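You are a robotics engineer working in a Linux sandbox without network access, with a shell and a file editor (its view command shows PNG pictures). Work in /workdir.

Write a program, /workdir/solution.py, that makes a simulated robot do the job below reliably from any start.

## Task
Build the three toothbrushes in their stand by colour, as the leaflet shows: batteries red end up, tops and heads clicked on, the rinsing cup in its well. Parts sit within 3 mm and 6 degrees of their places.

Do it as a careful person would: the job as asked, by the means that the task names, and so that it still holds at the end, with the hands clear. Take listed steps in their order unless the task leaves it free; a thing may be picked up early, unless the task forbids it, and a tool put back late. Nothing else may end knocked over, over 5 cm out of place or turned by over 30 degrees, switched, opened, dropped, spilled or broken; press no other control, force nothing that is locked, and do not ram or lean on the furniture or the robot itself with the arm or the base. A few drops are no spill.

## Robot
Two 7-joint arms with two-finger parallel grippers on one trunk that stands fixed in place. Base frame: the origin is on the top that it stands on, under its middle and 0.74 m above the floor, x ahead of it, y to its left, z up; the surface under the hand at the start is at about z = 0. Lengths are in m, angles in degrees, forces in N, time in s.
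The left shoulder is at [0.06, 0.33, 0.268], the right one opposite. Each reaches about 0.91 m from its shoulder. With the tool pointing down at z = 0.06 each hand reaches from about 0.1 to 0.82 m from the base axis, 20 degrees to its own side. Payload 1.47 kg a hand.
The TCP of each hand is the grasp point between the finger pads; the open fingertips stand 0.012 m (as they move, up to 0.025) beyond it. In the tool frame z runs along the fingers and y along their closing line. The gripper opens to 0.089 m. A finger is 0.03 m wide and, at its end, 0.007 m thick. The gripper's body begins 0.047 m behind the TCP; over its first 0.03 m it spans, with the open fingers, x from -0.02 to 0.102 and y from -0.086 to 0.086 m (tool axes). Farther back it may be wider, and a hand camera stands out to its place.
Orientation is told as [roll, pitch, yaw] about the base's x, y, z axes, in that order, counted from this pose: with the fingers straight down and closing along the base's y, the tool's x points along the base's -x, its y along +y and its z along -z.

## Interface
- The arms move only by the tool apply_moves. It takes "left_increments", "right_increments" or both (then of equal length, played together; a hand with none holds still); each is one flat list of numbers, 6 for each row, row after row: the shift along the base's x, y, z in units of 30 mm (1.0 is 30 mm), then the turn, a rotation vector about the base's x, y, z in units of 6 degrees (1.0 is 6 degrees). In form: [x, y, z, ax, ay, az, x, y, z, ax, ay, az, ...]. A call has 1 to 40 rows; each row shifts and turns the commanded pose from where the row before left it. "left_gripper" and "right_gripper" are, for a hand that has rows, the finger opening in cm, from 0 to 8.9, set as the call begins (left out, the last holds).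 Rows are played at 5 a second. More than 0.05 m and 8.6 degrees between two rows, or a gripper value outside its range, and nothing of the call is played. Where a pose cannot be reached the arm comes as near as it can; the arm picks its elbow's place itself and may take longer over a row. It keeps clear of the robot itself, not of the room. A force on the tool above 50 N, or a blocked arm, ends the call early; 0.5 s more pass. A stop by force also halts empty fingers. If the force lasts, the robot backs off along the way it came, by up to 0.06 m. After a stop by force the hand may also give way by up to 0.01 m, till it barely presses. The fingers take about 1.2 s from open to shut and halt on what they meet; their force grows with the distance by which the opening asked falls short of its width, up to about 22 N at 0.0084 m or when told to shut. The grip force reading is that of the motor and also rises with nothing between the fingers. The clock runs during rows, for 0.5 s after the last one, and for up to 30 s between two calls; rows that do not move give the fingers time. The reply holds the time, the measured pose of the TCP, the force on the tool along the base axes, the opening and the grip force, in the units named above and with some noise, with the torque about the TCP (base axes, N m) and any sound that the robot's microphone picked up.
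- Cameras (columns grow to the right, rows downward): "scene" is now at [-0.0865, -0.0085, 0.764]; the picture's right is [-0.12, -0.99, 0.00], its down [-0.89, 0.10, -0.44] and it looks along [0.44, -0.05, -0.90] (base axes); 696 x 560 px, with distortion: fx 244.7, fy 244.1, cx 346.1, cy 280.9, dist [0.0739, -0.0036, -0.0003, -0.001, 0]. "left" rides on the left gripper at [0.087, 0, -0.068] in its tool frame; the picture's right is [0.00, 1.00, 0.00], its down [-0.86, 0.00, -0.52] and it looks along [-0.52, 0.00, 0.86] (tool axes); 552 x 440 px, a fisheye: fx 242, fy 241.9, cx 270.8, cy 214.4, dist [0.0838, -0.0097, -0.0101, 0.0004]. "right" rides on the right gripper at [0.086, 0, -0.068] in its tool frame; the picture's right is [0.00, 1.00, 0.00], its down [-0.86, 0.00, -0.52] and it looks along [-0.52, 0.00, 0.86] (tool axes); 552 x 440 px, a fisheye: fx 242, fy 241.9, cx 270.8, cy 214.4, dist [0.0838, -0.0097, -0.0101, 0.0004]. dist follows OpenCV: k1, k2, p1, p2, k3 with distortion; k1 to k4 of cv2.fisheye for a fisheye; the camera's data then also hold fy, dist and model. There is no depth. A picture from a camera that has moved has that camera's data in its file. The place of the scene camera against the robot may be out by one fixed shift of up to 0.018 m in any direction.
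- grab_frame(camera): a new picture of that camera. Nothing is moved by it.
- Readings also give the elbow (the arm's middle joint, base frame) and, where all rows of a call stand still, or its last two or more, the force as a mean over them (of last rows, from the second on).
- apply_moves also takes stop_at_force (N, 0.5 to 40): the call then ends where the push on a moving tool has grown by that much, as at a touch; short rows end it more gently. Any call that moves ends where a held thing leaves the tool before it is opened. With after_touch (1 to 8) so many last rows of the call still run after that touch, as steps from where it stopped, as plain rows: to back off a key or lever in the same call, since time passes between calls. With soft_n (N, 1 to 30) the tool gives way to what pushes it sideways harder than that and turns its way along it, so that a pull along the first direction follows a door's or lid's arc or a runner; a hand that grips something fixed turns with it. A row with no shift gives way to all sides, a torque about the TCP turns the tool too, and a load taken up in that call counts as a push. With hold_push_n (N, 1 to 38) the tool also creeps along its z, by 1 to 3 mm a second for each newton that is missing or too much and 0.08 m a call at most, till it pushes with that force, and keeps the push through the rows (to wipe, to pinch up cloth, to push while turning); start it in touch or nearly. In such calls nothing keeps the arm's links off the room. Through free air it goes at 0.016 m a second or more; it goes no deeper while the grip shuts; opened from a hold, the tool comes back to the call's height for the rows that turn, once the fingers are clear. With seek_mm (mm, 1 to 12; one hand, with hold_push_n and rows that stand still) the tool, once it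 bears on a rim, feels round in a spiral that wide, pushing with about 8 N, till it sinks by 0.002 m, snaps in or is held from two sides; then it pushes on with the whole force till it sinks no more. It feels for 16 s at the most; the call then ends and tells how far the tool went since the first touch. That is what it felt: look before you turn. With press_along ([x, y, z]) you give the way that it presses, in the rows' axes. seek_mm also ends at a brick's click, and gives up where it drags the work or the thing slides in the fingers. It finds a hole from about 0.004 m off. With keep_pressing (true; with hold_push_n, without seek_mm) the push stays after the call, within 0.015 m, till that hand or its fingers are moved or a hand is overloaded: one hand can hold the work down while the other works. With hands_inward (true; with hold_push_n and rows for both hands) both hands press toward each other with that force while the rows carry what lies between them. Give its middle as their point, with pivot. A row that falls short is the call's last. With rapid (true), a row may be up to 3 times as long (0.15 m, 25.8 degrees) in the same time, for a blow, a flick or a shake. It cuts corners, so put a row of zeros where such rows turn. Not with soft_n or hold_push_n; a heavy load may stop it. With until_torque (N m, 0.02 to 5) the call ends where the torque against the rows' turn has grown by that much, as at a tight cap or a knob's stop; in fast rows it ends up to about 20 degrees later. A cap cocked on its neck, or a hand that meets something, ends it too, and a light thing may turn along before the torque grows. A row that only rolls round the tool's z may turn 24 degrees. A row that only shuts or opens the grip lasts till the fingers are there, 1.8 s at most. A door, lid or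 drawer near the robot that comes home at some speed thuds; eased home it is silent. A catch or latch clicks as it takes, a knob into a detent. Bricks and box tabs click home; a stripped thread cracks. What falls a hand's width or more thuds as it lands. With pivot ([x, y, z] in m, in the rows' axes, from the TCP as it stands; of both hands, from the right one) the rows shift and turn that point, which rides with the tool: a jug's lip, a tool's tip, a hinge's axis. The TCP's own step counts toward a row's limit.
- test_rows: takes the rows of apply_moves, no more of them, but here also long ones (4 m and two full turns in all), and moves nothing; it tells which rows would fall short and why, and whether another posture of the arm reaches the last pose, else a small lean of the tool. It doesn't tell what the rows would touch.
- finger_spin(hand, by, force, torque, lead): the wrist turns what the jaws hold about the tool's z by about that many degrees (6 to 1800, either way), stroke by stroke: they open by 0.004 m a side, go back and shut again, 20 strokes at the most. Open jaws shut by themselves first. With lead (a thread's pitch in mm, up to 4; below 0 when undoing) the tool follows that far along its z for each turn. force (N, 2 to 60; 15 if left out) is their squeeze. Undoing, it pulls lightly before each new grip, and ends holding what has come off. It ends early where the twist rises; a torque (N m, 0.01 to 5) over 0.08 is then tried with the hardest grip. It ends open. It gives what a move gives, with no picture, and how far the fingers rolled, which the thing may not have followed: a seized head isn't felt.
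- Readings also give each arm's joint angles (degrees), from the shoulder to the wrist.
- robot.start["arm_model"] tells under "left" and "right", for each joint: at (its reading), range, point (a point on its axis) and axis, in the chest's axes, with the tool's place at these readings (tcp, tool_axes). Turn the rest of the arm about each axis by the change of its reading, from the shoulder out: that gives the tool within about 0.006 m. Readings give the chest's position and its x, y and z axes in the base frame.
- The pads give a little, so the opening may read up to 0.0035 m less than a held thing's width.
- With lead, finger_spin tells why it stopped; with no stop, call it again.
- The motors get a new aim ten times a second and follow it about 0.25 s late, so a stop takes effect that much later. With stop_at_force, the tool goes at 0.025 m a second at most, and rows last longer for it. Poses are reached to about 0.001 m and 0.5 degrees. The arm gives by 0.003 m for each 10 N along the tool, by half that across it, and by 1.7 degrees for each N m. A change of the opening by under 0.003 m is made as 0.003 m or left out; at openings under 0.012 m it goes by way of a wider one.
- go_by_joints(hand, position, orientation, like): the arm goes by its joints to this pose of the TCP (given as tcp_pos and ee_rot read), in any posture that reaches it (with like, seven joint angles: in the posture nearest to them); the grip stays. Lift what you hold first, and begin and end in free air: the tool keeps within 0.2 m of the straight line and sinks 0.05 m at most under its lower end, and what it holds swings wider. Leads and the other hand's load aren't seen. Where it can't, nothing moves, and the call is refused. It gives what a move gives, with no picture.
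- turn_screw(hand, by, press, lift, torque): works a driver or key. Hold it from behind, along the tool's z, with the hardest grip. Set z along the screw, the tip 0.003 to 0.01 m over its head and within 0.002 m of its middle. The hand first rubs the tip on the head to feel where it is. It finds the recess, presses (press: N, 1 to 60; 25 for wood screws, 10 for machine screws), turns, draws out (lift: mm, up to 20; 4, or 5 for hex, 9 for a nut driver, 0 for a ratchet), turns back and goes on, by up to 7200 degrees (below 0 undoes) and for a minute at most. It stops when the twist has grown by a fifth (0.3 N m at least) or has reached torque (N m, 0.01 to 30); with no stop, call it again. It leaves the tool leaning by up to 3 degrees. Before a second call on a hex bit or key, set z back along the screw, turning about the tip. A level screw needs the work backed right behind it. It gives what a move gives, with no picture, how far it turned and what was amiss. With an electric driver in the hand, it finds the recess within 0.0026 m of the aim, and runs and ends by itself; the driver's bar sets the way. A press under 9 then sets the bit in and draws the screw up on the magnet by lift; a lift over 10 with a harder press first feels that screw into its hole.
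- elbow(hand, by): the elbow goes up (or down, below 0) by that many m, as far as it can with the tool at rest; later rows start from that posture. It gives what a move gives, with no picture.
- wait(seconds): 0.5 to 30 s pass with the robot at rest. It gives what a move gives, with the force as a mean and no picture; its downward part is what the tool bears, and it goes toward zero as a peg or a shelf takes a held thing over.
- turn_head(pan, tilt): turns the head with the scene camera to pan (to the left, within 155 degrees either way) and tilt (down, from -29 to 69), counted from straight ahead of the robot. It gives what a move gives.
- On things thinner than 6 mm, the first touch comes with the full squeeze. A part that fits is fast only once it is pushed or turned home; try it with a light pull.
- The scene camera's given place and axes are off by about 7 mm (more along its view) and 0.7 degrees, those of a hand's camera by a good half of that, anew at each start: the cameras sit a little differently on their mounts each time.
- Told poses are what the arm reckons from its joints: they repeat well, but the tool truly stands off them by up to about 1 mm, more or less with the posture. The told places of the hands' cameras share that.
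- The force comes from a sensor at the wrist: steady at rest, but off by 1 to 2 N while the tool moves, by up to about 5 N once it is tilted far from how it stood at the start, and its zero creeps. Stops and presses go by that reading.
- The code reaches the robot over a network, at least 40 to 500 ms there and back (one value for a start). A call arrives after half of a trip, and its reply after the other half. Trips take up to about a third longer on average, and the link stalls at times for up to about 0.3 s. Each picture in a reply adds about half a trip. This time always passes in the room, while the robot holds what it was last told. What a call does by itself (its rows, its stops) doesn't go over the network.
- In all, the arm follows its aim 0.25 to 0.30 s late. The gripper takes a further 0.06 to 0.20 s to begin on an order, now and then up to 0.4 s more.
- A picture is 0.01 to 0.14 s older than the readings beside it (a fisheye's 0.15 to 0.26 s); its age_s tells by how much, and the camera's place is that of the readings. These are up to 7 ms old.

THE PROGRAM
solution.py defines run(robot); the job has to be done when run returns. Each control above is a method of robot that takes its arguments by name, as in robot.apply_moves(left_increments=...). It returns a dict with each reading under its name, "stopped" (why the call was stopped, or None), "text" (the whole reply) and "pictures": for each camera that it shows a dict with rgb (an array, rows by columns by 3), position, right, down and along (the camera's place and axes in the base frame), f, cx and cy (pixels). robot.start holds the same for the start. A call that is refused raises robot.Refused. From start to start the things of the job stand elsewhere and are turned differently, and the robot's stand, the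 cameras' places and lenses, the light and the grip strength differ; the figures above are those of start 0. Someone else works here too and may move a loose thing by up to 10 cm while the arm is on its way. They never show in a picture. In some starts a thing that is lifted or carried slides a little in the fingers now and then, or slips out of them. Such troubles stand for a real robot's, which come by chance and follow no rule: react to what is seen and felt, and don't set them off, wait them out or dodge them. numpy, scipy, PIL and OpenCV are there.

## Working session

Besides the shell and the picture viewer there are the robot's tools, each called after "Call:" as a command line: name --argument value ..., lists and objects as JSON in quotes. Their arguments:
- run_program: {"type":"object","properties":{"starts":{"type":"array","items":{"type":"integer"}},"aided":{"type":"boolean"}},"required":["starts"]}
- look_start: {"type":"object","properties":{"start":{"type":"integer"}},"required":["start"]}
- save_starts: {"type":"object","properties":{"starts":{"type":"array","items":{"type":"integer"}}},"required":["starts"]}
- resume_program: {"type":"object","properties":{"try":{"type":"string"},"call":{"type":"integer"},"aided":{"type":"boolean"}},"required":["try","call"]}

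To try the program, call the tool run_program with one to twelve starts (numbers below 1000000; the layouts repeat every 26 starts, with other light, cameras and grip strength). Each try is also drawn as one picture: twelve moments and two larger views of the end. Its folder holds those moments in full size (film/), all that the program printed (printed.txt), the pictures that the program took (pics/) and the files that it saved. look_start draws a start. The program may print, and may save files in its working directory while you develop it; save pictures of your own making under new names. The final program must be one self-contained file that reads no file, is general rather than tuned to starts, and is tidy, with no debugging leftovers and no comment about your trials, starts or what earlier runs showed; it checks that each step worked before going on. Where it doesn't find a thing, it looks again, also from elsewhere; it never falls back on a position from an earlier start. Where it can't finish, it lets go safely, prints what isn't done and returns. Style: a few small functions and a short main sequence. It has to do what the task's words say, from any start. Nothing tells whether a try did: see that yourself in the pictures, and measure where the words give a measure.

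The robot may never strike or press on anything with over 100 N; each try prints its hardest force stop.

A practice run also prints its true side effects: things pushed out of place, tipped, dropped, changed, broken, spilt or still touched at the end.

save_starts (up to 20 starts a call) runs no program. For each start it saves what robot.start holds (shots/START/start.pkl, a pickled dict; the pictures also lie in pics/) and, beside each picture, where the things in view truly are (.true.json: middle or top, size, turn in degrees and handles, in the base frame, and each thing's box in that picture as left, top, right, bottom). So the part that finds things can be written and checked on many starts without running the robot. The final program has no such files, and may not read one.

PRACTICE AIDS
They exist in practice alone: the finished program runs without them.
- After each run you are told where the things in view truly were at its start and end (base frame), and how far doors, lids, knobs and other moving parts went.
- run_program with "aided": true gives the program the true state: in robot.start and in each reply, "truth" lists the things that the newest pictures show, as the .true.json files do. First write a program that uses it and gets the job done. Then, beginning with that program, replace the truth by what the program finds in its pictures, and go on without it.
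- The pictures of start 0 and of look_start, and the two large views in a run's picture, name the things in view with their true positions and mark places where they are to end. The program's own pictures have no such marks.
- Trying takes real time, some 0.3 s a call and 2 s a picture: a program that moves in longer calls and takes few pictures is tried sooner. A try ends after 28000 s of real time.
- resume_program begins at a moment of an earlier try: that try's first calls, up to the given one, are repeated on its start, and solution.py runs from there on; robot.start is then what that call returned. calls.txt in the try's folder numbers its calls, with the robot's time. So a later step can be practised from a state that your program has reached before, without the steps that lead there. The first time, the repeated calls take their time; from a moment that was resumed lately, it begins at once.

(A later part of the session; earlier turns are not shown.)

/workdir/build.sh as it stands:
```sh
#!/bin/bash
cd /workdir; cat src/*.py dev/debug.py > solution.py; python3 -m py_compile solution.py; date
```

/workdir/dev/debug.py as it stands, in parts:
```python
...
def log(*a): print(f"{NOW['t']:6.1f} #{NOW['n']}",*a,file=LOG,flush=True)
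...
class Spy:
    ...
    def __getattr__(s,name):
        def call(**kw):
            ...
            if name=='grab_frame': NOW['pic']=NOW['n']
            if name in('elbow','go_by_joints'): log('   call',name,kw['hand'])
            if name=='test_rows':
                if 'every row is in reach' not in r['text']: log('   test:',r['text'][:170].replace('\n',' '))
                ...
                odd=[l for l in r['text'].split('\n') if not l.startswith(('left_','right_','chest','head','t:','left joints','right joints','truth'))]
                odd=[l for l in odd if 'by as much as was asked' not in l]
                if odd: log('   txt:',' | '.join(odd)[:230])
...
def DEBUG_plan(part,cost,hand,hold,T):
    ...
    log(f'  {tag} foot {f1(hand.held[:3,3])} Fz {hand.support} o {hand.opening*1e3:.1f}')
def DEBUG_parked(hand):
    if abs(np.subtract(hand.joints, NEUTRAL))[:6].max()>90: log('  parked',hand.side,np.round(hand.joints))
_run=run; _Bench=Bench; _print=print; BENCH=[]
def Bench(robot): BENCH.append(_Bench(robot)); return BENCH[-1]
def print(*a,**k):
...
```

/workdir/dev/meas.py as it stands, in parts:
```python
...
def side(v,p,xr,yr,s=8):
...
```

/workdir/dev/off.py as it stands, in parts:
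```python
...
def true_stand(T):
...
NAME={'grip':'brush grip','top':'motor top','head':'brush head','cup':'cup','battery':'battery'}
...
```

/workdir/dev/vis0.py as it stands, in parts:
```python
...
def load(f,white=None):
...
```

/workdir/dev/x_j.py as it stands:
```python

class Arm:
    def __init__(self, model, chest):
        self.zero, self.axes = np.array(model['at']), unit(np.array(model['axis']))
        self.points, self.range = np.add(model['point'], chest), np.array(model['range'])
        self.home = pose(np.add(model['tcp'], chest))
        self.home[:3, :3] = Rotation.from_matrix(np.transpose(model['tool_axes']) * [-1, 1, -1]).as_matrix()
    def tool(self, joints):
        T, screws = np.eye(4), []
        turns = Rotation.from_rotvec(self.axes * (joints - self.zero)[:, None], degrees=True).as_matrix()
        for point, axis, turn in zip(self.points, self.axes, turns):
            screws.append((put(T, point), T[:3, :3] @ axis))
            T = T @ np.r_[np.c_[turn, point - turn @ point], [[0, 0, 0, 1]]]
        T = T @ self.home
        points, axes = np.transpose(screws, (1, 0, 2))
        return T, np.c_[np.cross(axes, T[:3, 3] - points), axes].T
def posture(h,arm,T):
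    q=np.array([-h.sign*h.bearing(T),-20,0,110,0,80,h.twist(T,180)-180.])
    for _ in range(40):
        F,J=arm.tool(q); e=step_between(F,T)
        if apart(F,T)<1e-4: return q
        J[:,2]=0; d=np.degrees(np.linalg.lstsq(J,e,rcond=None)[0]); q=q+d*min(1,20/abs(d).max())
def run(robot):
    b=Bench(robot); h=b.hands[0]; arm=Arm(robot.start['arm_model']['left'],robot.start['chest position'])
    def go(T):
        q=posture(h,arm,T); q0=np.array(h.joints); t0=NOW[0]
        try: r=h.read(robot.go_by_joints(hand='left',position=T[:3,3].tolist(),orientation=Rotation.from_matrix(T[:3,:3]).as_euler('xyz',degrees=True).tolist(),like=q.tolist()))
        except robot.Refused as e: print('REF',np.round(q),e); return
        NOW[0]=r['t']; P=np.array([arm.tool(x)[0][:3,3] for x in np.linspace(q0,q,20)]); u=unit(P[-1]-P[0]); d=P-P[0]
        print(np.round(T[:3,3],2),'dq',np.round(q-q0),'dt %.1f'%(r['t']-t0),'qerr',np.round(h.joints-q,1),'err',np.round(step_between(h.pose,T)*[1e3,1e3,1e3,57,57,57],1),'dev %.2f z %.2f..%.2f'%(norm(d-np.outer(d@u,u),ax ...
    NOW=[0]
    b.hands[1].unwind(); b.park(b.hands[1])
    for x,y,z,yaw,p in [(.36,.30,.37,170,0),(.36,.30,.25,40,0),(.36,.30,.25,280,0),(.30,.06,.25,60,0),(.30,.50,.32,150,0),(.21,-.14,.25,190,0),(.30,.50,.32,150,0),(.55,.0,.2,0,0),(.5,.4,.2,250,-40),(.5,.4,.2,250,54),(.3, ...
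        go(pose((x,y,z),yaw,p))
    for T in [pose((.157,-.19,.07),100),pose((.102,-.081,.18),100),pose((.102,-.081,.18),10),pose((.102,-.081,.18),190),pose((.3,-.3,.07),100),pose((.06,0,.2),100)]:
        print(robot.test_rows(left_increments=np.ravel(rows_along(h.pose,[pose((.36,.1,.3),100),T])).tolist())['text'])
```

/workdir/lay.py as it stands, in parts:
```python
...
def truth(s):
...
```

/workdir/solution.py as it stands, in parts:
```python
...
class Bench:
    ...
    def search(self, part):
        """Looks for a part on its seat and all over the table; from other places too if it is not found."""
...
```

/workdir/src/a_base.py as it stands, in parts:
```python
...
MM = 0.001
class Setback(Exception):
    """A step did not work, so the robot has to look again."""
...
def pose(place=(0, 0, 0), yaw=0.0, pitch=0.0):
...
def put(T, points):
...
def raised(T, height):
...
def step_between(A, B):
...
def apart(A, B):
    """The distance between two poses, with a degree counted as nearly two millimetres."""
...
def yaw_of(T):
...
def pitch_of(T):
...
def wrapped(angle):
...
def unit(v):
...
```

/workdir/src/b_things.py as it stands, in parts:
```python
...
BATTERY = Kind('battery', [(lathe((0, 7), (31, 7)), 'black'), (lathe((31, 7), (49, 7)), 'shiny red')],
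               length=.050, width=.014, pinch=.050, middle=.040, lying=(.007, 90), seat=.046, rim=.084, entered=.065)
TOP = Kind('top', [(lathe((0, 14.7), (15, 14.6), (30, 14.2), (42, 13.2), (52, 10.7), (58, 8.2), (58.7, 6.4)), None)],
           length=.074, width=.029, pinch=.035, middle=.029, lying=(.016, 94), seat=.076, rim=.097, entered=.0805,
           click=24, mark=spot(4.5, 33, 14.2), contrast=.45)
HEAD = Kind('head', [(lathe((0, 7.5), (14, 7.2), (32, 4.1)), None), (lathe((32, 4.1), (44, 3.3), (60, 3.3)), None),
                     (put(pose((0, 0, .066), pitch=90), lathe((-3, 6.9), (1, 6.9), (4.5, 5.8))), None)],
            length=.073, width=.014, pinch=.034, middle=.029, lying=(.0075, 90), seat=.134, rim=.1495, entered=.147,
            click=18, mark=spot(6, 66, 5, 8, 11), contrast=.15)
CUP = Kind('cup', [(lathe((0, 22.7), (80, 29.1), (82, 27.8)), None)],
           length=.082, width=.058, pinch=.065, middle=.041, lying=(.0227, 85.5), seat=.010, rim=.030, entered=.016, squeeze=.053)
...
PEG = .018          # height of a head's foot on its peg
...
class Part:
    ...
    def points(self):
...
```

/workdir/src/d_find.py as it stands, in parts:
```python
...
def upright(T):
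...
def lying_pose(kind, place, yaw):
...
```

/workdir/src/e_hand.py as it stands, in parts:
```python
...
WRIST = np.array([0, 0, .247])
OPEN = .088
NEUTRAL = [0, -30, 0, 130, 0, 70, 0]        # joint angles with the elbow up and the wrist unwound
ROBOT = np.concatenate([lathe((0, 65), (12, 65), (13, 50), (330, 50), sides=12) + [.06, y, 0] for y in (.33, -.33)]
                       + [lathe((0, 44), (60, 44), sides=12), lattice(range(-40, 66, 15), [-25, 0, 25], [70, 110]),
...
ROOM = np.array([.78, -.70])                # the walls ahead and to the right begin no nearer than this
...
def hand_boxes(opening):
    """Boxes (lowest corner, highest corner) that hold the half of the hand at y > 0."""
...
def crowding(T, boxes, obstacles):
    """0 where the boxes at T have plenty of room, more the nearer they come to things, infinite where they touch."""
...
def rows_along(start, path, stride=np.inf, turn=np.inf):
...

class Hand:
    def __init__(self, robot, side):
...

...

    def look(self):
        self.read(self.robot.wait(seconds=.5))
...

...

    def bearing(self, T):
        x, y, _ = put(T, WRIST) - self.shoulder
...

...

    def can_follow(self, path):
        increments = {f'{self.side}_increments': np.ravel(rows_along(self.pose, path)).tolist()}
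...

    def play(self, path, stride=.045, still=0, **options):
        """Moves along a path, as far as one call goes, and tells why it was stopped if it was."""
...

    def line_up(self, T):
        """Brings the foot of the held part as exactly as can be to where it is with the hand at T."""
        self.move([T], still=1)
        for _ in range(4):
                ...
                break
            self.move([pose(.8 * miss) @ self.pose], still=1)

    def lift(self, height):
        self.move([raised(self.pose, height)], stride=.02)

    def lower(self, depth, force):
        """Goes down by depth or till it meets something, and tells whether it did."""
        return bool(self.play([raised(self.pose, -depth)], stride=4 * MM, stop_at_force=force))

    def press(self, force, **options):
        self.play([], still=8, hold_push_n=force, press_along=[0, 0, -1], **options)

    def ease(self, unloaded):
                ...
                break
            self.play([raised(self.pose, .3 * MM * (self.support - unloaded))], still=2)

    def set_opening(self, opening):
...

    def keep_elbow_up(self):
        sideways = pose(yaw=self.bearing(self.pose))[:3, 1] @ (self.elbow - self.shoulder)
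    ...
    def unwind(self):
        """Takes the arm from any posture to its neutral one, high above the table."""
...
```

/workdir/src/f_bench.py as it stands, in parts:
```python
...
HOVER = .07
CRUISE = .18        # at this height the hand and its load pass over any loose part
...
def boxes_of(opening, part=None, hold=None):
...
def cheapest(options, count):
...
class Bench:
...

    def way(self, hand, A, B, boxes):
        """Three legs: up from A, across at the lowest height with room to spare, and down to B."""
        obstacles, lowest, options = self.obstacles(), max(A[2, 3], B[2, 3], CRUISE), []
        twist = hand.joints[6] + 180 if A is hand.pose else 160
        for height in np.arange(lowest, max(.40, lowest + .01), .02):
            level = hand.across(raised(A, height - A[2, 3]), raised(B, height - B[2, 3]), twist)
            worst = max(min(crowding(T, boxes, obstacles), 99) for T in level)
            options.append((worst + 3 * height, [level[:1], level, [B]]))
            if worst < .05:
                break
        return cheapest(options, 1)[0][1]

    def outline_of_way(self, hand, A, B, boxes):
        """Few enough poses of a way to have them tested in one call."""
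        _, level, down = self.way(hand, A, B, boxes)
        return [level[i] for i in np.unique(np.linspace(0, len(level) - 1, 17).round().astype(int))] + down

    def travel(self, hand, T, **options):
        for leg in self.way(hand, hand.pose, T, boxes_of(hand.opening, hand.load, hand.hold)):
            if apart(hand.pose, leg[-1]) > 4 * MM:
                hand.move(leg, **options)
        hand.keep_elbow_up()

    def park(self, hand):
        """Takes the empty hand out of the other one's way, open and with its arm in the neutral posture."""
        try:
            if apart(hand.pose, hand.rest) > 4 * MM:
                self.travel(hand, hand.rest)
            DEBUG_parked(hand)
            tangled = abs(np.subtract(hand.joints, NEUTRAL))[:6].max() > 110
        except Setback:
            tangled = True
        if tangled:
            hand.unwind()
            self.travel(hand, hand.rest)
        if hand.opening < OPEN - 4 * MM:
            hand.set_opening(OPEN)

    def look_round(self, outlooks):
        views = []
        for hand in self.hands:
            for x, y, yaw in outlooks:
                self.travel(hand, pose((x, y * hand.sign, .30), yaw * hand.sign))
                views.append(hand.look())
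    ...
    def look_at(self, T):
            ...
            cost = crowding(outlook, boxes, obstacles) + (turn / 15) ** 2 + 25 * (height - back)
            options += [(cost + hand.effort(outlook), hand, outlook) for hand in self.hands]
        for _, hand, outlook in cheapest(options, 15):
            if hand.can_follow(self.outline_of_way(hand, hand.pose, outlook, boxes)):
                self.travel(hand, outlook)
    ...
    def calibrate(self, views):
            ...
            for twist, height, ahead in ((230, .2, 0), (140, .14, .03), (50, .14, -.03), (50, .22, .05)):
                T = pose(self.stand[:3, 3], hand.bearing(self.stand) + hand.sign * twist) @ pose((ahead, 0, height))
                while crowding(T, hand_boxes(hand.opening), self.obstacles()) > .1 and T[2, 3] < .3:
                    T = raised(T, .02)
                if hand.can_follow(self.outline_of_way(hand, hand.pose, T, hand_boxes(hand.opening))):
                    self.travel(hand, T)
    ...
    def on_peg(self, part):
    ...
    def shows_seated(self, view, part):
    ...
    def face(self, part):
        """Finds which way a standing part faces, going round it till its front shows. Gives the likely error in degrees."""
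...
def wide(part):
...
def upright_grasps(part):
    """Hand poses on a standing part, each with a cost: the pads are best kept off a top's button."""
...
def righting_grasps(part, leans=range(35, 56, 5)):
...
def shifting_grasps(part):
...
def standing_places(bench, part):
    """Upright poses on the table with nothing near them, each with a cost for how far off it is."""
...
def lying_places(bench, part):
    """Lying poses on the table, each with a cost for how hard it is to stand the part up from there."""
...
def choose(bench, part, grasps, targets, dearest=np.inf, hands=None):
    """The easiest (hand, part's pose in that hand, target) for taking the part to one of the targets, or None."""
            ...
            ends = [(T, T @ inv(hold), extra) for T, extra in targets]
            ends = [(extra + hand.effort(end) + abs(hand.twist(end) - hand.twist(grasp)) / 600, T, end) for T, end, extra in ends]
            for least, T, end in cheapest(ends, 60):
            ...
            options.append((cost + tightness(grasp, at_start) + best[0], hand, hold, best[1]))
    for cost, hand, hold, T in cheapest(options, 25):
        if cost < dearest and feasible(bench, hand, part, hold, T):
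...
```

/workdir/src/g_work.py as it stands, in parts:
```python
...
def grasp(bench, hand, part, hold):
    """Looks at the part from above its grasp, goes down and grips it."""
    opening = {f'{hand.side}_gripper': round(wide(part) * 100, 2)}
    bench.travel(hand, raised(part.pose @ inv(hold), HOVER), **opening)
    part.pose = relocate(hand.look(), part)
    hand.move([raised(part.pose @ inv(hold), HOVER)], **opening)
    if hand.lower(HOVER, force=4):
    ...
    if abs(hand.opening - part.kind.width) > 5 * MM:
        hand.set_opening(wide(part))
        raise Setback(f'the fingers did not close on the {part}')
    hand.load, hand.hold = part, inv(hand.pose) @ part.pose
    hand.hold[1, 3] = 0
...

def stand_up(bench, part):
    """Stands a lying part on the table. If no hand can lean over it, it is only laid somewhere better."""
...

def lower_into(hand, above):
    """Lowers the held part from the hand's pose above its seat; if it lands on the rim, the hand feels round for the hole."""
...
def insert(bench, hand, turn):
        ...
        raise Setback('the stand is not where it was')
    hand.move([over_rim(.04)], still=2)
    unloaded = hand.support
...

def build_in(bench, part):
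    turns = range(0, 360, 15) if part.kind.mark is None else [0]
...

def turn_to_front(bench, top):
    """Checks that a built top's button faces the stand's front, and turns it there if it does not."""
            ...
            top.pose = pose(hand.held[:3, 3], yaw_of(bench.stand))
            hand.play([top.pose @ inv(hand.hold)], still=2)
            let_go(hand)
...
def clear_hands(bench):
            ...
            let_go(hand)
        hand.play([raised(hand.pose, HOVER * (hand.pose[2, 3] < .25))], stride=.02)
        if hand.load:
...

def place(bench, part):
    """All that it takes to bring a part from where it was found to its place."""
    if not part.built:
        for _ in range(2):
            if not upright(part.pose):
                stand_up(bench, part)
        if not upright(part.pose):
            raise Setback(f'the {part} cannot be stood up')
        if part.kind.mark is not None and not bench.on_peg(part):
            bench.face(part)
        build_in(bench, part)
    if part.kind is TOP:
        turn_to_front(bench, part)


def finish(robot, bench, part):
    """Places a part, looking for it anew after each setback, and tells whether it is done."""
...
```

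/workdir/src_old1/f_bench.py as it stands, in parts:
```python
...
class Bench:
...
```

```bash
cd /workdir && python3 - <<'E'
import re
p='src/e_hand.py'; s=open(p).read()
s=s.replace("NEUTRAL = [0, -30, 0, 130, 0, 70, 0]        # joint angles with the elbow up and the wrist unwound\n","")
head=s[:s.index('class Hand:')]
body='''class Arm:
    """An arm's kinematics. It works with its third joint at zero, which keeps the elbow up and off the walls."""

    def __init__(self, start, side):
        model, chest = start['arm_model'][side], start['chest position']
        self.sign = 1 if side == 'left' else -1
        self.zero, self.range = np.array(model['at']), np.transpose(model['range'])
        self.points, self.axes = np.add(model['point'], chest), unit(np.array(model['axis']))
        self.shoulder, self.home = self.points[1], pose(np.add(model['tcp'], chest))
        self.home[:3, :3] = Rotation.from_matrix(np.transpose(model['tool_axes']) * [-1, 1, -1]).as_matrix()

    def chain(self, joints):
        """The hand's pose, and each joint's place and axis."""
        T, places, axes = np.eye(4), [], []
        turns = Rotation.from_rotvec(self.axes * (joints - self.zero)[:, None], degrees=True).as_matrix()
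        for point, axis, turn in zip(self.points, self.axes, turns):
            places.append(put(T, point))
            axes.append(T[:3, :3] @ axis)
            T = T @ np.r_[np.c_[turn, point - turn @ point], [[0, 0, 0, 1]]]
        return T @ self.home, np.array(places), np.array(axes)

    def posture(self, T):
        """The joint angles that put the hand at T, or None."""
        joints = np.array([-self.sign * self.bearing(T), -20, 0, 110, 0, 80, self.twist(T)])
        for _ in range(30):
            H, places, axes = self.chain(joints)
            if apart(H, T) < .1 * MM:
                joints[6] = wrapped(joints[6])
                free = np.all(joints > self.range[0] + 6) and np.all(joints < self.range[1] - 6)
                return joints if free and joints[5] > 5 and places[3, 1] > ROOM[1] + .09 else None
            jacobian = np.c_[np.cross(axes, H[:3, 3] - places), axes].T * (np.arange(7) != 2)
            step = np.degrees(np.linalg.pinv(jacobian) @ step_between(H, T))
            joints += step * min(1, 20 / abs(step).max())

    def bearing(self, T):
        x, y, _ = put(T, WRIST) - self.shoulder
        return np.degrees(np.arctan2(y, x))

    def twist(self, T):
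        """About how far the wrist is wound from the middle of its range."""
        return wrapped(self.sign * (yaw_of(T) - self.bearing(T)) - 180)

    def effort(self, T):
        """How awkward a pose is."""
        arm, twist = put(T, WRIST) - self.shoulder, abs(self.twist(T))
        if twist > 168 or norm(arm[:2]) < .15 or norm(arm) > .70:
            return np.inf
        outward = -T[:2, 2] @ unit(arm[:2])     # pointing outward straightens the wrist, where it may flip over
        from_other = norm(put(T, WRIST)[:2] - self.shoulder[:2] * [1, -1])
        strains = [(twist - 130) / 30, (.27 - norm(arm[:2])) / .045, (norm(arm) - .55) / .06,
                   (outward - .25) / .15, (.34 - from_other) / .04]
        return np.sum(np.maximum(strains, 0) ** 2) + (pitch_of(T) / 35) ** 2


class Hand:
    def __init__(self, robot, side):
        self.robot, self.side, self.arm = robot, side, Arm(robot.start, side)
        self.rest = pose((.30, .50 * self.arm.sign, .32), 150 * self.arm.sign)
        self.mount = np.eye(4)
        self.load = self.hold = None    # the part it holds, and that part's pose in the hand
        self.read(robot.start)

    def read(self, reply):
        """Takes in a call's readings and tells why the call was stopped, if it was."""
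        self.pose = pose(reply[f'{self.side}_tcp_pos'])
        self.pose[:3, :3] = Rotation.from_euler('xyz', reply[f'{self.side}_ee_rot'], degrees=True).as_matrix()
        self.opening, self.joints = reply[f'{self.side}_opening'], reply[f'{self.side}_joint angles']
        self.support = reply[f'{self.side}_wrist_force'][2]
        if self.load and any(sound in str(reply.get('heard')) for sound in ('snap', 'click')):
            self.load.clicked = True
        if self.load and self.opening < self.load.kind.width - 6 * MM:
            part, self.load, part.pose = self.load, None, None
            raise Setback(f'the {part} slipped out of the fingers')
        return reply['stopped']

'''
rest=s[s.index('    def look(self):'):]
rest=rest[:rest.index('    def bearing(self, T):')]+rest[rest.index('    def can_follow(self, path):'):rest.index('    def keep_elbow_up')].rstrip()+'\n'
old=rest[rest.index('    def play(self'):rest.index('    def line_up(')]
new='''    def play(self, T=None, stride=.045, still=0, **options):
        """Moves straight to T, stays for so many rows, and tells why it was stopped if it was."""
        rows = rows_along(self.pose, [] if T is None else [T], stride, 8.4) + [np.zeros(6)] * still
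        return self.read(self.robot.apply_moves(**{f'{self.side}_increments': np.ravel(rows[:40]).tolist()}, **options))

    def move(self, T, **options):
        """Moves straight through free air."""
        if self.play(T, **options) or apart(self.pose, T) > 5 * MM:
            raise Setback(f'the {self.side} hand did not get where it was going')

    def swing(self, goal):
        """Goes to these joint angles, in hops so short that the robot takes each of them directly."""
        hops = int(abs(goal - self.joints)[:6].max() / 65) + 1
        for joints in np.linspace(self.joints, goal, hops + 1)[1:]:
            T = self.arm.chain(joints)[0]
            angles = Rotation.from_matrix(T[:3, :3]).as_euler('xyz', degrees=True)
            if self.read(self.robot.go_by_joints(hand=self.side, position=T[:3, 3].tolist(),
                                                 orientation=angles.tolist(), like=joints.tolist())):
                raise Setback(f'the {self.side} arm was stopped on its way')

'''
rest=rest.replace(old,new)
rest=rest.replace("self.move([T], still=1)","self.move(T, still=1)").replace("self.move([pose(.8 * miss) @ self.pose], still=1)","self.move(pose(.8 * miss) @ self.pose, still=1)")
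rest=rest.replace("self.move([raised(self.pose, height)], stride=.02)","self.move(raised(self.pose, height), stride=.02)")
rest=rest.replace("self.play([raised(self.pose, -depth)], stride","self.play(raised(self.pose, -depth), stride")
rest=rest.replace("self.play([], still","self.play(still").replace("self.play([raised(self.pose, .3 * MM * (self.support - unloaded))], still=2)","self.play(raised(self.pose, .3 * MM * (self.support - unloaded)), still=2)")
open(p,'w').write(head+body+rest)

p='src/f_bench.py'; s=open(p).read()
old=s[s.index('    def way(self'):s.index('    def look_round')]
new='''    def way(self, hand, A, B, boxes):
        """Poses from above A to above B as the arm swings, at the lowest height with room to spare; or None."""
        obstacles, options = self.obstacles(), []
        for height in np.arange(CRUISE, .41, .02):
            ends = [hand.arm.posture(raised(T, max(height - T[2, 3], 0))) for T in (A, B)]
            if all(joints is not None for joints in ends):
                path = [hand.arm.chain(joints)[0] for joints in np.linspace(*ends, 31)]
                worst = max(min(crowding(T, boxes, obstacles), 99) + 50 * max(CRUISE - .01 - T[2, 3], 0) for T in path)
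                options.append((worst + 3 * height, path))
                if worst < .05:
                    break
        return min(options, key=lambda option: option[0])[1] if options else None

    def can_visit(self, hand, *stops):
        """Whether the arm can go from stop to stop. Each is a pose and the boxes of the hand on its way there."""
        path = [hand.pose]
        for T, boxes in stops:
            way = None if hand.arm.posture(T) is None else self.way(hand, path[-1], T, boxes)
            if way is None:
                return False
            path += way[::2] + [T]
        return hand.can_follow(path[1:])

    def travel(self, hand, T):
        way = self.way(hand, hand.pose, T, boxes_of(hand.opening, hand.load, hand.hold))
        if way is None:
            raise Setback(f'the {hand.side} arm finds no way')
        if apart(hand.pose, way[0]) > 4 * MM:
            hand.move(way[0])
        hand.swing(hand.arm.posture(way[-1]))
        if apart(hand.pose, T) > 4 * MM:
            hand.move(T)

    def park(self, hand):
        """Takes the empty hand out of the other one's way, and opens it."""
        if apart(hand.pose, hand.rest) > 4 * MM:
            self.travel(hand, hand.rest)
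        if hand.opening < OPEN - 4 * MM:
            hand.set_opening(OPEN)

'''
s=s.replace(old,new)
s=s.replace("pose((x, y * hand.sign, .30), yaw * hand.sign)","pose((x, y * hand.arm.sign, .30), yaw * hand.arm.sign)")
s=s.replace("hand.effort(","hand.arm.effort(").replace("hand.twist(","hand.arm.twist(").replace("hand.bearing(self.stand) + hand.sign * twist","hand.arm.bearing(self.stand) + hand.arm.sign * twist")
s=s.replace("if hand.can_follow(self.outline_of_way(hand, hand.pose, outlook, boxes)):","if self.can_visit(hand, (outlook, boxes)):")
s=s.replace("if hand.can_follow(self.outline_of_way(hand, hand.pose, T, hand_boxes(hand.opening))):","if self.can_visit(hand, (T, hand_boxes(hand.opening))):")
s=s.replace('''            hand.unwind()
            self.park(hand)
        views = []''','''            hand.play(raised(hand.pose, .37 - hand.pose[2, 3]))
        for hand in self.hands:
            hand.swing(hand.arm.posture(raised(hand.rest, .05)))
        views = []''')
old=s[s.index("    for cost, hand, hold, T in cheapest(options, 25):"):]
new='''    for cost, hand, hold, T in cheapest(options, 40):
        stops = (part.pose @ inv(hold), boxes), (T @ inv(hold), boxes_of(part.kind.width, part, hold))
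        if cost < dearest and bench.can_visit(hand, *stops[hand.load is part:]):
            DEBUG_plan(part, cost, hand, hold, T)
            return hand, hold, T
'''
s=s.replace(old,new)
open(p,'w').write(s)

p='src/g_work.py'; s=open(p).read()
s=s.replace('''    opening = {f'{hand.side}_gripper': round(wide(part) * 100, 2)}
    bench.travel(hand, raised(part.pose @ inv(hold), HOVER), **opening)
''','''    hand.set_opening(wide(part))
    bench.travel(hand, raised(part.pose @ inv(hold), HOVER))
''').replace("hand.move([raised(part.pose @ inv(hold), HOVER)], **opening)","hand.move(raised(part.pose @ inv(hold), HOVER))")
s=s.replace("hand.move([over_rim(.04)], still=2)","hand.move(over_rim(.04), still=2)").replace("hand.play([top.pose @ inv(hand.hold)], still=2)","hand.play(top.pose @ inv(hand.hold), still=2)")
s=s.replace("hand.play([raised(hand.pose, HOVER * (hand.pose[2, 3] < .25))], stride=.02)","hand.play(raised(hand.pose, HOVER * (hand.pose[2, 3] < .25)), stride=.02)")
open(p,'w').write(s)
p='dev/debug.py'; s=open(p).read()
s=s.replace("hand.twist(","hand.arm.twist(")
s=s[:s.index('def DEBUG_parked')]+s[s.index('_run=run'):]
s=s.replace("            if name in('elbow','go_by_joints'): log('   call',name,kw['hand'])\n","            if name=='go_by_joints' and abs(np.subtract(r[kw['hand']+'_joint angles'],kw['like'])).max()>20: log('   unlike',np.round(kw['like']),np.round(r[kw['hand']+'_joint angles']))\n")
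s=s.replace("odd=[l for l in odd if 'by as much as was asked' not in l]","odd=[l for l in odd if 'by as much as was asked' not in l and not l.startswith(('hardest press','stops so far'))]")
open(p,'w').write(s)
E
sed -n '/^class Hand/,$p' src/e_hand.py | sed -n '20,120p'; cat lay.py
```

```text
        return reply['stopped']

    def look(self):
        self.read(self.robot.wait(seconds=.5))
        return View(self.robot.grab_frame(camera=self.side)['pictures'][self.side], self.mount)

    @property
    def held(self):
        return self.pose @ self.hold

    def check_load(self, slide=5 * MM, shift=.5 * MM):
        """Measures in a picture how the held part has slid in the fingers, and gives that picture."""
        view, closing, freedoms = self.look(), self.pose[:3, 1], np.zeros((3, 6))
        freedoms[:, :3] = [0, 0, slide], 2 * MM * closing, shift * np.cross(closing, [0, 0, 1])
        T, match = fit([view], self.load.pieces, self.held, freedoms, self.load.kind.rim, (12, 8, 5, 3, 2))
        DEBUG_held(self, 'over', view, T, match)
        if match < .25:
            raise Setback(f'the {self.load} does not sit in the fingers as it should')
        self.hold = inv(self.pose) @ T
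        return view

    def can_follow(self, path):
        increments = {f'{self.side}_increments': np.ravel(rows_along(self.pose, path)).tolist()}
        try:
            return 'every row is in reach' in self.robot.test_rows(**increments)['text']
        except self.robot.Refused:
            return False

    def play(self, T=None, stride=.045, still=0, **options):
        """Moves straight to T, stays for so many rows, and tells why it was stopped if it was."""
        rows = rows_along(self.pose, [] if T is None else [T], stride, 8.4) + [np.zeros(6)] * still
        return self.read(self.robot.apply_moves(**{f'{self.side}_increments': np.ravel(rows[:40]).tolist()}, **options))

    def move(self, T, **options):
        """Moves straight through free air."""
        if self.play(T, **options) or apart(self.pose, T) > 5 * MM:
            raise Setback(f'the {self.side} hand did not get where it was going')

    def swing(self, goal):
        """Goes to these joint angles, in hops so short that the robot takes each of them directly."""
        hops = int(abs(goal - self.joints)[:6].max() / 65) + 1
        for joints in np.linspace(self.joints, goal, hops + 1)[1:]:
            T = self.arm.chain(joints)[0]
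            angles = Rotation.from_matrix(T[:3, :3]).as_euler('xyz', degrees=True)
            if self.read(self.robot.go_by_joints(hand=self.side, position=T[:3, 3].tolist(),
                                                 orientation=angles.tolist(), like=joints.tolist())):
                raise Setback(f'the {self.side} arm was stopped on its way')

    def line_up(self, T):
        """Brings the foot of the held part as exactly as can be to where it is with the hand at T."""
        self.move(T, still=1)
        for _ in range(4):
            miss = (T @ self.hold - self.held)[:3, 3] * [1, 1, 0]
            if norm(miss) < .4 * MM:
                break
            self.move(pose(.8 * miss) @ self.pose, still=1)

    def lift(self, height):
        self.move(raised(self.pose, height), stride=.02)

    def lower(self, depth, force):
        """Goes down by depth or till it meets something, and tells whether it did."""
        return bool(self.play(raised(self.pose, -depth), stride=4 * MM, stop_at_force=force))

    def press(self, force, **options):
        self.play(still=8, hold_push_n=force, press_along=[0, 0, -1], **options)

    def ease(self, unloaded):
        """Rises till the hand no longer presses on anything."""
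        for _ in range(5):
            if self.support - unloaded < 2:
                break
            self.play(raised(self.pose, .3 * MM * (self.support - unloaded)), still=2)

    def set_opening(self, opening):
        self.play(still=4, **{f'{self.side}_gripper': round(opening * 100, 2)})
import json,glob,numpy as np,cv2,pickle
from PIL import Image
def truth(s):
    out={}
    for c in ('scene','left','right'):
        for t in json.load(open(f'shots/{s}/pics/000_{c}.true.json'))['things']:
            out[(t['name'],tuple(t['centre']))]=t
    return list(out.values())
if __name__=='__main__':
  tiles=[]
  for s in range(26):
    T=truth(s)
    d=pickle.load(open(f'shots/{s}/start.pkl','rb'))
    print(s,len(T),d['left_tcp_pos'],d['right_tcp_pos'],d['head pan, tilt'])
    im=np.full((330,500,3),255,np.uint8)
    P=lambda x,y:(int(250-y*400),int(320-x*400))
    for t in T:
        n=t['name'];c=t['centre'];sz=t['size'];a=np.radians(t['yaw'])
        col=(255,0,0) if 'battery' in n else (0,0,255) if 'blue' in n else (0,160,0) if 'green' in n else (255,100,200) if 'pink' in n else (0,0,0)
        if 'top' in n: sz=[0.074,0.03]
        R=np.array([[np.cos(a),-np.sin(a)],[np.sin(a),np.cos(a)]])
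        pts=[P(*(np.array(c[:2])+R@np.array([i*sz[0]/2,j*sz[1]/2]))) for i,j in((1,1),(1,-1),(-1,-1),(-1,1))]
        cv2.polylines(im,[np.array(pts)],True,col,1)
        cv2.line(im,P(*c[:2]),P(*(np.array(c[:2])+R@np.array([sz[0]/2,0]))),col,1)
    for y in(.33,-.33): cv2.circle(im,P(.06,y),25,(0,0,0),1)
    cv2.putText(im,str(s),(5,20),0,.7,(0,0,0))
    cv2.rectangle(im,(0,0),(499,329),(0,0,0))
    tiles.append(im)
  tiles+= [tiles[0]*0]*2
  Image.fromarray(np.vstack([np.hstack(tiles[i*4:i*4+4]) for i in range(4)])).save('lay_a.png')
  Image.fromarray(np.vstack([np.hstack(tiles[i*4:i*4+4]) for i in range(4,7)])).save('lay_b.png')
  import collections
  D=collections.defaultdict(list)
  for s in range(26):
    for t in truth(s): D[t['name']].append(t['centre']+t['size']+[t['yaw'],t['tilt']])
  np.set_printoptions(suppress=True,linewidth=200)
  for k,v in D.items(): v=np.array(v); print(k,len(v),v.min(0),v.max(0))
```

```bash
cd /workdir && python3 - <<'E'
p='src/g_work.py'; s=open(p).read()
old=s[s.index('def build_in('):s.index('def turn_to_front')]
new='''def pass_on(bench, part):
    """Stands a part nearer to its seat and turned like it, where a hand can take it in another way."""
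    seat = bench.seat(part)
    places = [(T, 80 * apart(T, seat) ** 2) for T, _ in standing_places(bench, part)]
    carry(bench, part, choose(bench, part, upright_grasps(part), places))


def build_in(bench, part):
    """Takes a standing part to its seat, or on toward it if no hand can go the whole way."""
    turns = range(0, 360, 15) if part.kind.mark is None else [0]
    plan = choose(bench, part, upright_grasps(part), [(bench.seat(part) @ pose(yaw=turn), 0) for turn in turns])
    if plan is None:
        return pass_on(bench, part)
    hand, hold, target = plan
    pick_up(bench, hand, part, hold)
    insert(bench, hand, yaw_of(inv(bench.stand) @ target))
    if not bench.shows_seated(hand.look(), part):
        raise Setback(f'the {part} is not seen in its place')
    part.built = True
    bench.park(hand)


'''
s=s.replace(old,new)
old=s[s.index('def stand_up('):s.index('def lower_into')]
new='''def carry(bench, part, plan):
    if plan is None:
        raise Setback(f'no hand can get at the {part}')
    hand, hold, target = plan
    pick_up(bench, hand, part, hold)
    set_down(bench, hand, target)


def stand_up(bench, part):
    """Stands a lying part on the table. If no hand can lean over it, it is only laid somewhere better."""
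    carry(bench, part, choose(bench, part, righting_grasps(part), standing_places(bench, part), dearest=9)
          or choose(bench, part, shifting_grasps(part), lying_places(bench, part)))


'''
s=s.replace(old,new)
old=s[s.index('def place('):s.index('def finish')]
new='''def place(bench, part):
    """All that it takes to bring a part from where it was found to its place."""
    for _ in range(5):
        if part.built:
            return turn_to_front(bench, part) if part.kind is TOP else None
        if not upright(part.pose):
            stand_up(bench, part)
        else:
            if part.kind.mark is not None and not bench.on_peg(part):
                bench.face(part)
            build_in(bench, part)
    raise Setback(f'the {part} does not get to its place')


'''
s=s.replace(old,new)
open(p,'w').write(s)
E
cat > dev/plan.py <<'E'
from off import *
import off
from lay import truth
class Rb:
    Refused=KeyError
    def __init__(s,n): s.start=pickle.load(open(f'/workdir/shots/{n}/start.pkl','rb'))
    def test_rows(s,**k): return {'text':'every row is in reach'}
def bench_of(s):
    T=truth(s); b=Bench(Rb(s)); b.stand=true_stand(T)
    g=lambda n:[t for t in T if n in t['name']]
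    t=g('block')[0]; b.block=pose((*t['centre'][:2],0),t['yaw']+90)
    t=g('leaflet')[0]; b.leaflet=pose((*t['centre'][:2],0),t['yaw']+90)@pose((-.068,0,0))
    bats=g('battery')
    for p in b.parts:
        L=bats if p.kind is BATTERY else [t for t in g(NAME[p.kind.name]) if p.kind is CUP or p.colour in t['name']]
        if not L: continue
        t=L.pop(0); c=np.array(t['centre'])
        p.pose=pose((*c[:2],PEG*(p.kind is HEAD)),t['yaw']+90) if t['tilt']<20 else lying_pose(p.kind,c-.008*pose(yaw=t['yaw'])[:3,0],t['yaw'])
    for h in b.hands: h.pose=h.rest; h.joints=h.arm.posture(h.rest); h.opening=OPEN
    return b
OUT=[]
def DEBUG_plan(part,cost,hand,hold,T):
    a,e=part.pose@inv(hold),T@inv(hold); w=B.way(hand,raised(a,HOVER),raised(e,.04),boxes_of(part.kind.width,part,hold))
    ob=B.obstacles(part); worst=max(crowding(x,boxes_of(part.kind.width,part,hold),ob) for x in w) if w else -1
    OUT.append((cost,worst,f'{part.colour[0]}-{part.kind.name} {hand.side[0]} c{cost:.1f} w{worst:.1f} p{pitch_of(a):.0f}>{pitch_of(e):.0f}'+(' table' if T[2,3]<.009 or not upright(T) else '')))
off.DEBUG_plan=DEBUG_plan
def pu(bench,hand,part,hold): global CUR; CUR=part
def sd(bench,hand,T): CUR.pose=T
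off.pick_up=pu; off.set_down=sd; off.insert=lambda *a:None; off.turn_to_front=lambda *a:None
Bench.shows_seated=lambda *a:True; Bench.face=lambda *a:1; Hand.look=lambda s:None; Bench.park=lambda *a:None
if __name__=='__main__':
  for s in map(int,sys.argv[1:]):
    B=bench_of(s); OUT.clear(); t=time.time()
    for p in B.parts:
        if p.pose is None: print(s,'missing',p); p.built=True; p.pose=B.seat(p); continue
        try: place(B,p)
        except Setback as e: print(s,'FAIL',e); p.built=True
    print(s,len(OUT),f'{time.time()-t:.0f}s',' | '.join(o[2] for o in OUT if o[0]>4.5 or o[1]>1 or o[1]<0 or 'table' in o[2] and 'top' not in o[2]),flush=True)
E
cd dev; (python3 plan.py $(seq 0 12) > /tmp/pa.txt 2>&1 & python3 plan.py $(seq 13 25) > /tmp/pb.txt 2>&1; wait); cat /tmp/pa.txt /tmp/pb.txt
```

```text
Traceback (most recent call last):
  File "/workdir/dev/plan.py", line 33, in <module>
    B=bench_of(s); OUT.clear(); t=time.time()
  File "/workdir/dev/plan.py", line 9, in bench_of
    T=truth(s); b=Bench(Rb(s)); b.stand=true_stand(T)
  File "/workdir/lay.py", line 6, in truth
    for t in json.load(open(f'shots/{s}/pics/000_{c}.true.json'))['things']:
                       ~~~~^^^^^^^^^^^^^^^^^^^^^^^^^^^^^^^^^^^^^
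FileNotFoundError: [Errno 2] No such file or directory: 'shots/0/pics/000_scene.true.json'
Traceback (most recent call last):
  File "/workdir/dev/plan.py", line 33, in <module>
    B=bench_of(s); OUT.clear(); t=time.time()
  File "/workdir/dev/plan.py", line 9, in bench_of
    T=truth(s); b=Bench(Rb(s)); b.stand=true_stand(T)
  File "/workdir/lay.py", line 6, in truth
    for t in json.load(open(f'shots/{s}/pics/000_{c}.true.json'))['things']:
                       ~~~~^^^^^^^^^^^^^^^^^^^^^^^^^^^^^^^^^^^^^
FileNotFoundError: [Errno 2] No such file or directory: 'shots/13/pics/000_scene.true.json'
```

```bash
cd /workdir; export OMP_NUM_THREADS=1 OPENBLAS_NUM_THREADS=1; (python3 dev/plan.py $(seq 0 12) > /tmp/pa.txt 2>&1 & python3 dev/plan.py $(seq 13 25) > /tmp/pb.txt 2>&1; wait); cat /tmp/pa.txt /tmp/pb.txt
```

```text
0 16 14s b-top l c6.9 w0.0 p-20>-20 | b-head l c7.8 w0.0 p-0>-0
1 17 13s b-head r c6.3 w0.0 p-0>-0
2 16 18s b-head r c6.4 w0.0 p-0>-0 | y-cup r c5.6 w2.5 p-35>-35
3 17 16s g-top l c5.3 w0.0 p-35>59 table | b-head r c6.6 w0.0 p-0>-0
4 FAIL the blue head does not get to its place
4 20 20s b-top r c4.9 w0.0 p-0>-0 | g-top l c7.3 w0.0 p-35>59 table | b-head r c11.6 w0.0 p-0>-0 table | b-head r c5.3 w0.0 p-0>-0 table | b-head r c5.3 w0.0 p-0>-0 table | b-head r c5.3 w0.0 p-0>-0 table | b-head r c5.3 w0.0 p-0>-0 table
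5 FAIL the blue head does not get to its place
5 20 19s b-top l c6.9 w0.0 p-20>-20 | p-top l c8.9 w0.0 p-35>59 table | b-head r c10.3 w0.0 p-0>-0 table | b-head l c3.3 w0.0 p-0>-0 table | b-head l c3.4 w0.0 p-0>-0 table | b-head l c3.4 w0.0 p-0>-0 table | b-head l c3.4 w0.0 p-0>-0 table
6 18 14s b-head r c7.8 w0.0 p-0>-0
7 14 8s b-top l c5.0 w0.0 p-35>59 table | b-head r c6.6 w0.0 p-0>-0
8 16 14s b-head r c7.0 w0.0 p-0>-0 | p-head r c5.1 w0.0 p-0>-0 | y-cup r c19.1 w0.0 p-0>-0
9 18 22s p-top l c6.5 w0.0 p50>-44 table | b-head r c6.6 w0.0 p-0>-0
10 16 10s p-top l c5.2 w0.0 p-35>59 table | b-head r c9.7 w0.0 p-0>-0
11 16 10s p-top l c7.1 w0.0 p-35>59 table | b-head r c7.8 w0.0 p-0>-0
12 16 14s b-head r c6.5 w0.0 p-0>-0
13 FAIL the yellow cup does not get to its place
13 20 111s p-top l c5.0 w0.0 p-35>59 table | b-head r c6.4 w0.0 p-0>-0 | y-cup r c2.7 w0.0 p-20>-20 table | y-cup r c2.1 w0.0 p-20>-20 table | y-cup r c2.1 w0.0 p-20>-20 table | y-cup r c2.1 w0.0 p-20>-20 table | y-cup r c2.1 w0.0 p-20>-20 table
14 17 18s b-head r c6.4 w0.0 p-0>-0
15 18 16s b-head r c6.6 w0.0 p-0>-0
16 16 16s b-head r c6.9 w0.0 p-0>-0
17 FAIL the blue head does not get to its place
17 20 14s b-head r c10.2 w0.0 p-0>-0 table | b-head l c2.6 w0.0 p-0>-0 table | b-head l c2.6 w0.0 p-0>-0 table | b-head l c2.6 w0.0 p-0>-0 table | b-head l c2.6 w0.0 p-0>-0 table
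18 17 14s b-head r c6.3 w0.0 p-0>-0
19 17 15s b-head r c7.5 w0.0 p-0>-0 | g-head l c5.0 w0.0 p-0>-0 | y-cup r c17.8 w0.0 p-20>-20
20 17 16s p-top l c6.8 w0.0 p50>-44 table | b-head r c7.5 w0.0 p-0>-0
21 15 10s b-head r c7.4 w0.0 p-0>-0
22 17 15s b-head r c6.4 w0.0 p-0>-0
Traceback (most recent call last):
  File "/workdir/dev/plan.py", line 33, in <module>
    B=bench_of(s); OUT.clear(); t=time.time()
  File "/workdir/dev/plan.py", line 11, in bench_of
    t=g('block')[0]; b.block=pose((*t['centre'][:2],0),t['yaw']+90)
      ~~~~~~~~~~^^^
IndexError: list index out of range
```

```bash
cd /workdir; cat > dev/p2.py <<'E'
from plan import *
import plan
def gaps(T,boxes,ob):
    local=put(inv(T),ob); local[:,1]=abs(local[:,1])
    d=np.sqrt((np.maximum(np.maximum(boxes[:,0]-local[:,None],local[:,None]-boxes[:,1]),0)**2).sum(2))
    return [(j,round(d[:,j].min()*1e3),np.round(ob[d[:,j].argmin()]*1e3).astype(int).tolist()) for j in range(len(boxes)) if d[:,j].min()<.006]
for s,i in ((4,9),(5,9),(17,9)):
    b=bench_of(s); p=b.parts[i]
    for q in b.parts[:i]: q.built=True; q.pose=b.seat(q)
    ob=b.obstacles(p,*[o for o in b.parts if o.built and o.colour==p.colour]); seat=b.seat(p); print(s,seat[:3,3],yaw_of(seat))
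    for yaw in (0,180):
      for pitch in (0,-20,20):
        T=seat@pose((0,0,p.kind.pinch),yaw,pitch)@pose((0,0,.01))
        print('  ',yaw,pitch,[f'{h.arm.effort(T):.1f} {h.arm.posture(T) is not None}' for h in b.hands],[gaps(raised(T,z),hand_boxes(wide(p)),ob) for z in(0,.07)])
for s in (13,19,8,2):
    b=bench_of(s); p=b.parts[12]; print(s,b.seat(p)[:3,3],yaw_of(b.stand),p.pose[:3,3])
E
python3 dev/p2.py; python3 - <<'E'
import sys; sys.path[:0]=['/workdir','/workdir/dev']
from lay import truth
for s in range(26):
    st=[t for t in truth(s) if 'stand' in t['name']][0]; print(s,st['centre'][:2],st['yaw'],len(truth(s)),end=' | ')
E
```

```text
4 [ 0.1  -0.08  0.13] 104.0
   0 0 ['4.8 True', '0.9 True'] [[(14, 0, [-20, -25, 390])], []]
   0 -20 ['17.2 True', '5.0 False'] [[], []]
   0 20 ['0.7 True', '1.6 True'] [[(14, 0, [-20, -25, 370])], [(14, 0, [-20, 0, 430])]]
   180 0 ['inf False', '0.1 True'] [[(14, 0, [-20, -25, 390])], []]
   180 -20 ['inf True', '0.4 True'] [[(14, 0, [-20, -25, 370])], [(14, 0, [-20, 0, 430])]]
   180 20 ['inf False', '4.7 False'] [[], []]
5 [ 0.14 -0.01  0.13] 74.0
   0 0 ['0.0 True', 'inf False'] [[(14, 0, [10, -25, 390])], []]
   0 -20 ['6.1 True', 'inf False'] [[(14, 0, [10, -25, 390])], []]
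   0 20 ['0.3 True', 'inf False'] [[], []]
   180 0 ['0.5 True', '0.0 True'] [[(14, 0, [10, -25, 390])], []]
   180 -20 ['0.5 True', '3.2 True'] [[], []]
   180 20 ['6.9 True', '1.0 True'] [[(14, 0, [10, -25, 390])], []]
17 [0.16 0.03 0.13] 53.0
   0 0 ['0.0 True', '1.4 True'] [[(14, 0, [10, 25, 390])], []]
   0 -20 ['1.5 True', '0.9 True'] [[(14, 0, [-20, -25, 350])], [(14, 0, [-20, -25, 430])]]
   0 20 ['0.3 True', '4.5 True'] [[], []]
   180 0 ['0.0 True', '0.5 True'] [[(14, 0, [10, 25, 390])], []]
   180 -20 ['0.3 True', '3.4 True'] [[], []]
   180 20 ['1.5 True', '0.4 True'] [[(14, 0, [-20, -25, 350])], [(14, 0, [-20, -25, 430])]]
13 [ 0.15 -0.04  0.01] -74.0 [ 0.15 -0.46  0.  ]
19 [0.21 0.17 0.01] -136.0 [ 0.14 -0.19  0.  ]
8 [0.15 0.19 0.01] -130.0 [ 0.34 -0.34  0.  ]
2 [0.3  0.13 0.01] -179.0 [ 0.14 -0.43  0.  ]
0 [0.217, 0.034] -28.0 16 | 1 [0.25, -0.072] -79.0 16 | 2 [0.307, 0.04] 91.0 16 | 3 [0.275, 0.072] 89.0 16 | 4 [0.198, -0.062] 14.0 16 | 5 [0.229, -0.038] -16.0 16 | 6 [0.319, 0.076] -82.0 16 | 7 [0.379, -0.165] -164.0 16 | 8 [0.226, 0.132] 140.0 16 | 9 [0.262, -0.031] 75.0 16 | 10 [0.328, 0.119] -89.0 16 | 11 [0.281, 0.05] -92.0 16 | 12 [0.381, -0.057] 38.0 16 | 13 [0.231, -0.013] -164.0 16 | 14 [0.269, 0.014] 8.0 16 | 15 [0.298, 0.16] 117.0 16 | 16 [0.231, 0.001] 79.0 16 | 17 [0.23, -0.027] -37.0 16 | 18 [0.321, -0.047] -9.0 16 | 19 [0.273, 0.11] 134.0 16 | 20 [0.248, 0.046] 42.0 16 | 21 [0.235, -0.046] 106.0 16 | 22 [0.234, 0.054] -153.0 16 | 23 [0.198, -0.153] 4.0 15 | 24 [0.337, -0.008] -143.0 16 | 25 [0.223, 0.076] 165.0 16 | 
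```

View /workdir/runs/017_start4/film.png

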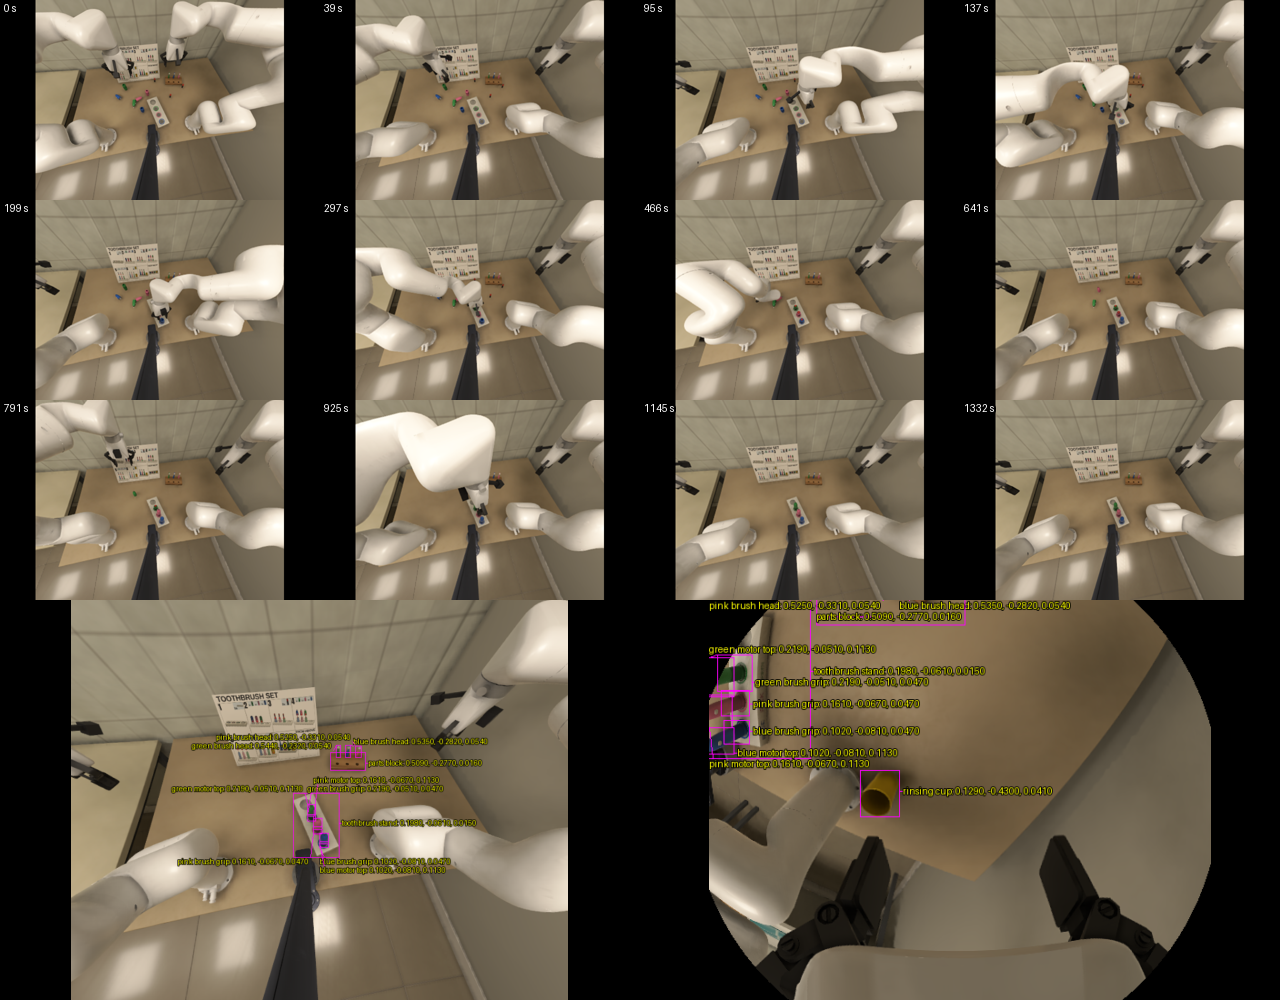

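```bash
cd /workdir && cat > dev/x_m.py <<'E'

def run(robot):
    b=Bench(robot)
    for h in b.hands: h.play(raised(h.pose,.37-h.pose[2,3]))
    for h in b.hands: h.swing(h.arm.posture(h.rest))
    h=b.hands[0]; A=pose((.3,0,.25),90); b.travel(h,A); h.set_opening(.03)
    def probe(path):
        t=robot.test_rows(left_increments=np.ravel(rows_along(h.pose,path)).tolist())['text']
        import re
        m=re.search(r'\(row (\d+): ([^;]*)',t)
        return 'free' if not m else f'{np.round(path[int(m[1])-1][:3,3],2)} {m[2]}'
    for y in (.05,0,-.05,-.1):
      for z in (.08,.18,.28):
        print('mast',y,z,probe([pose((x,y,z),90) for x in np.arange(.2,-.1,-.01)]))
    for x in (.12,.16,.2,.25,.3):
      for z in (.07,.18,.28):
        print('other',x,z,probe([pose((x,y,z),90) for y in np.arange(0,-.39,-.01)]))
E
(cat src/*.py | grep -v DEBUG_; cat dev/x_m.py) > solution.py
```

```text
(no output)
```

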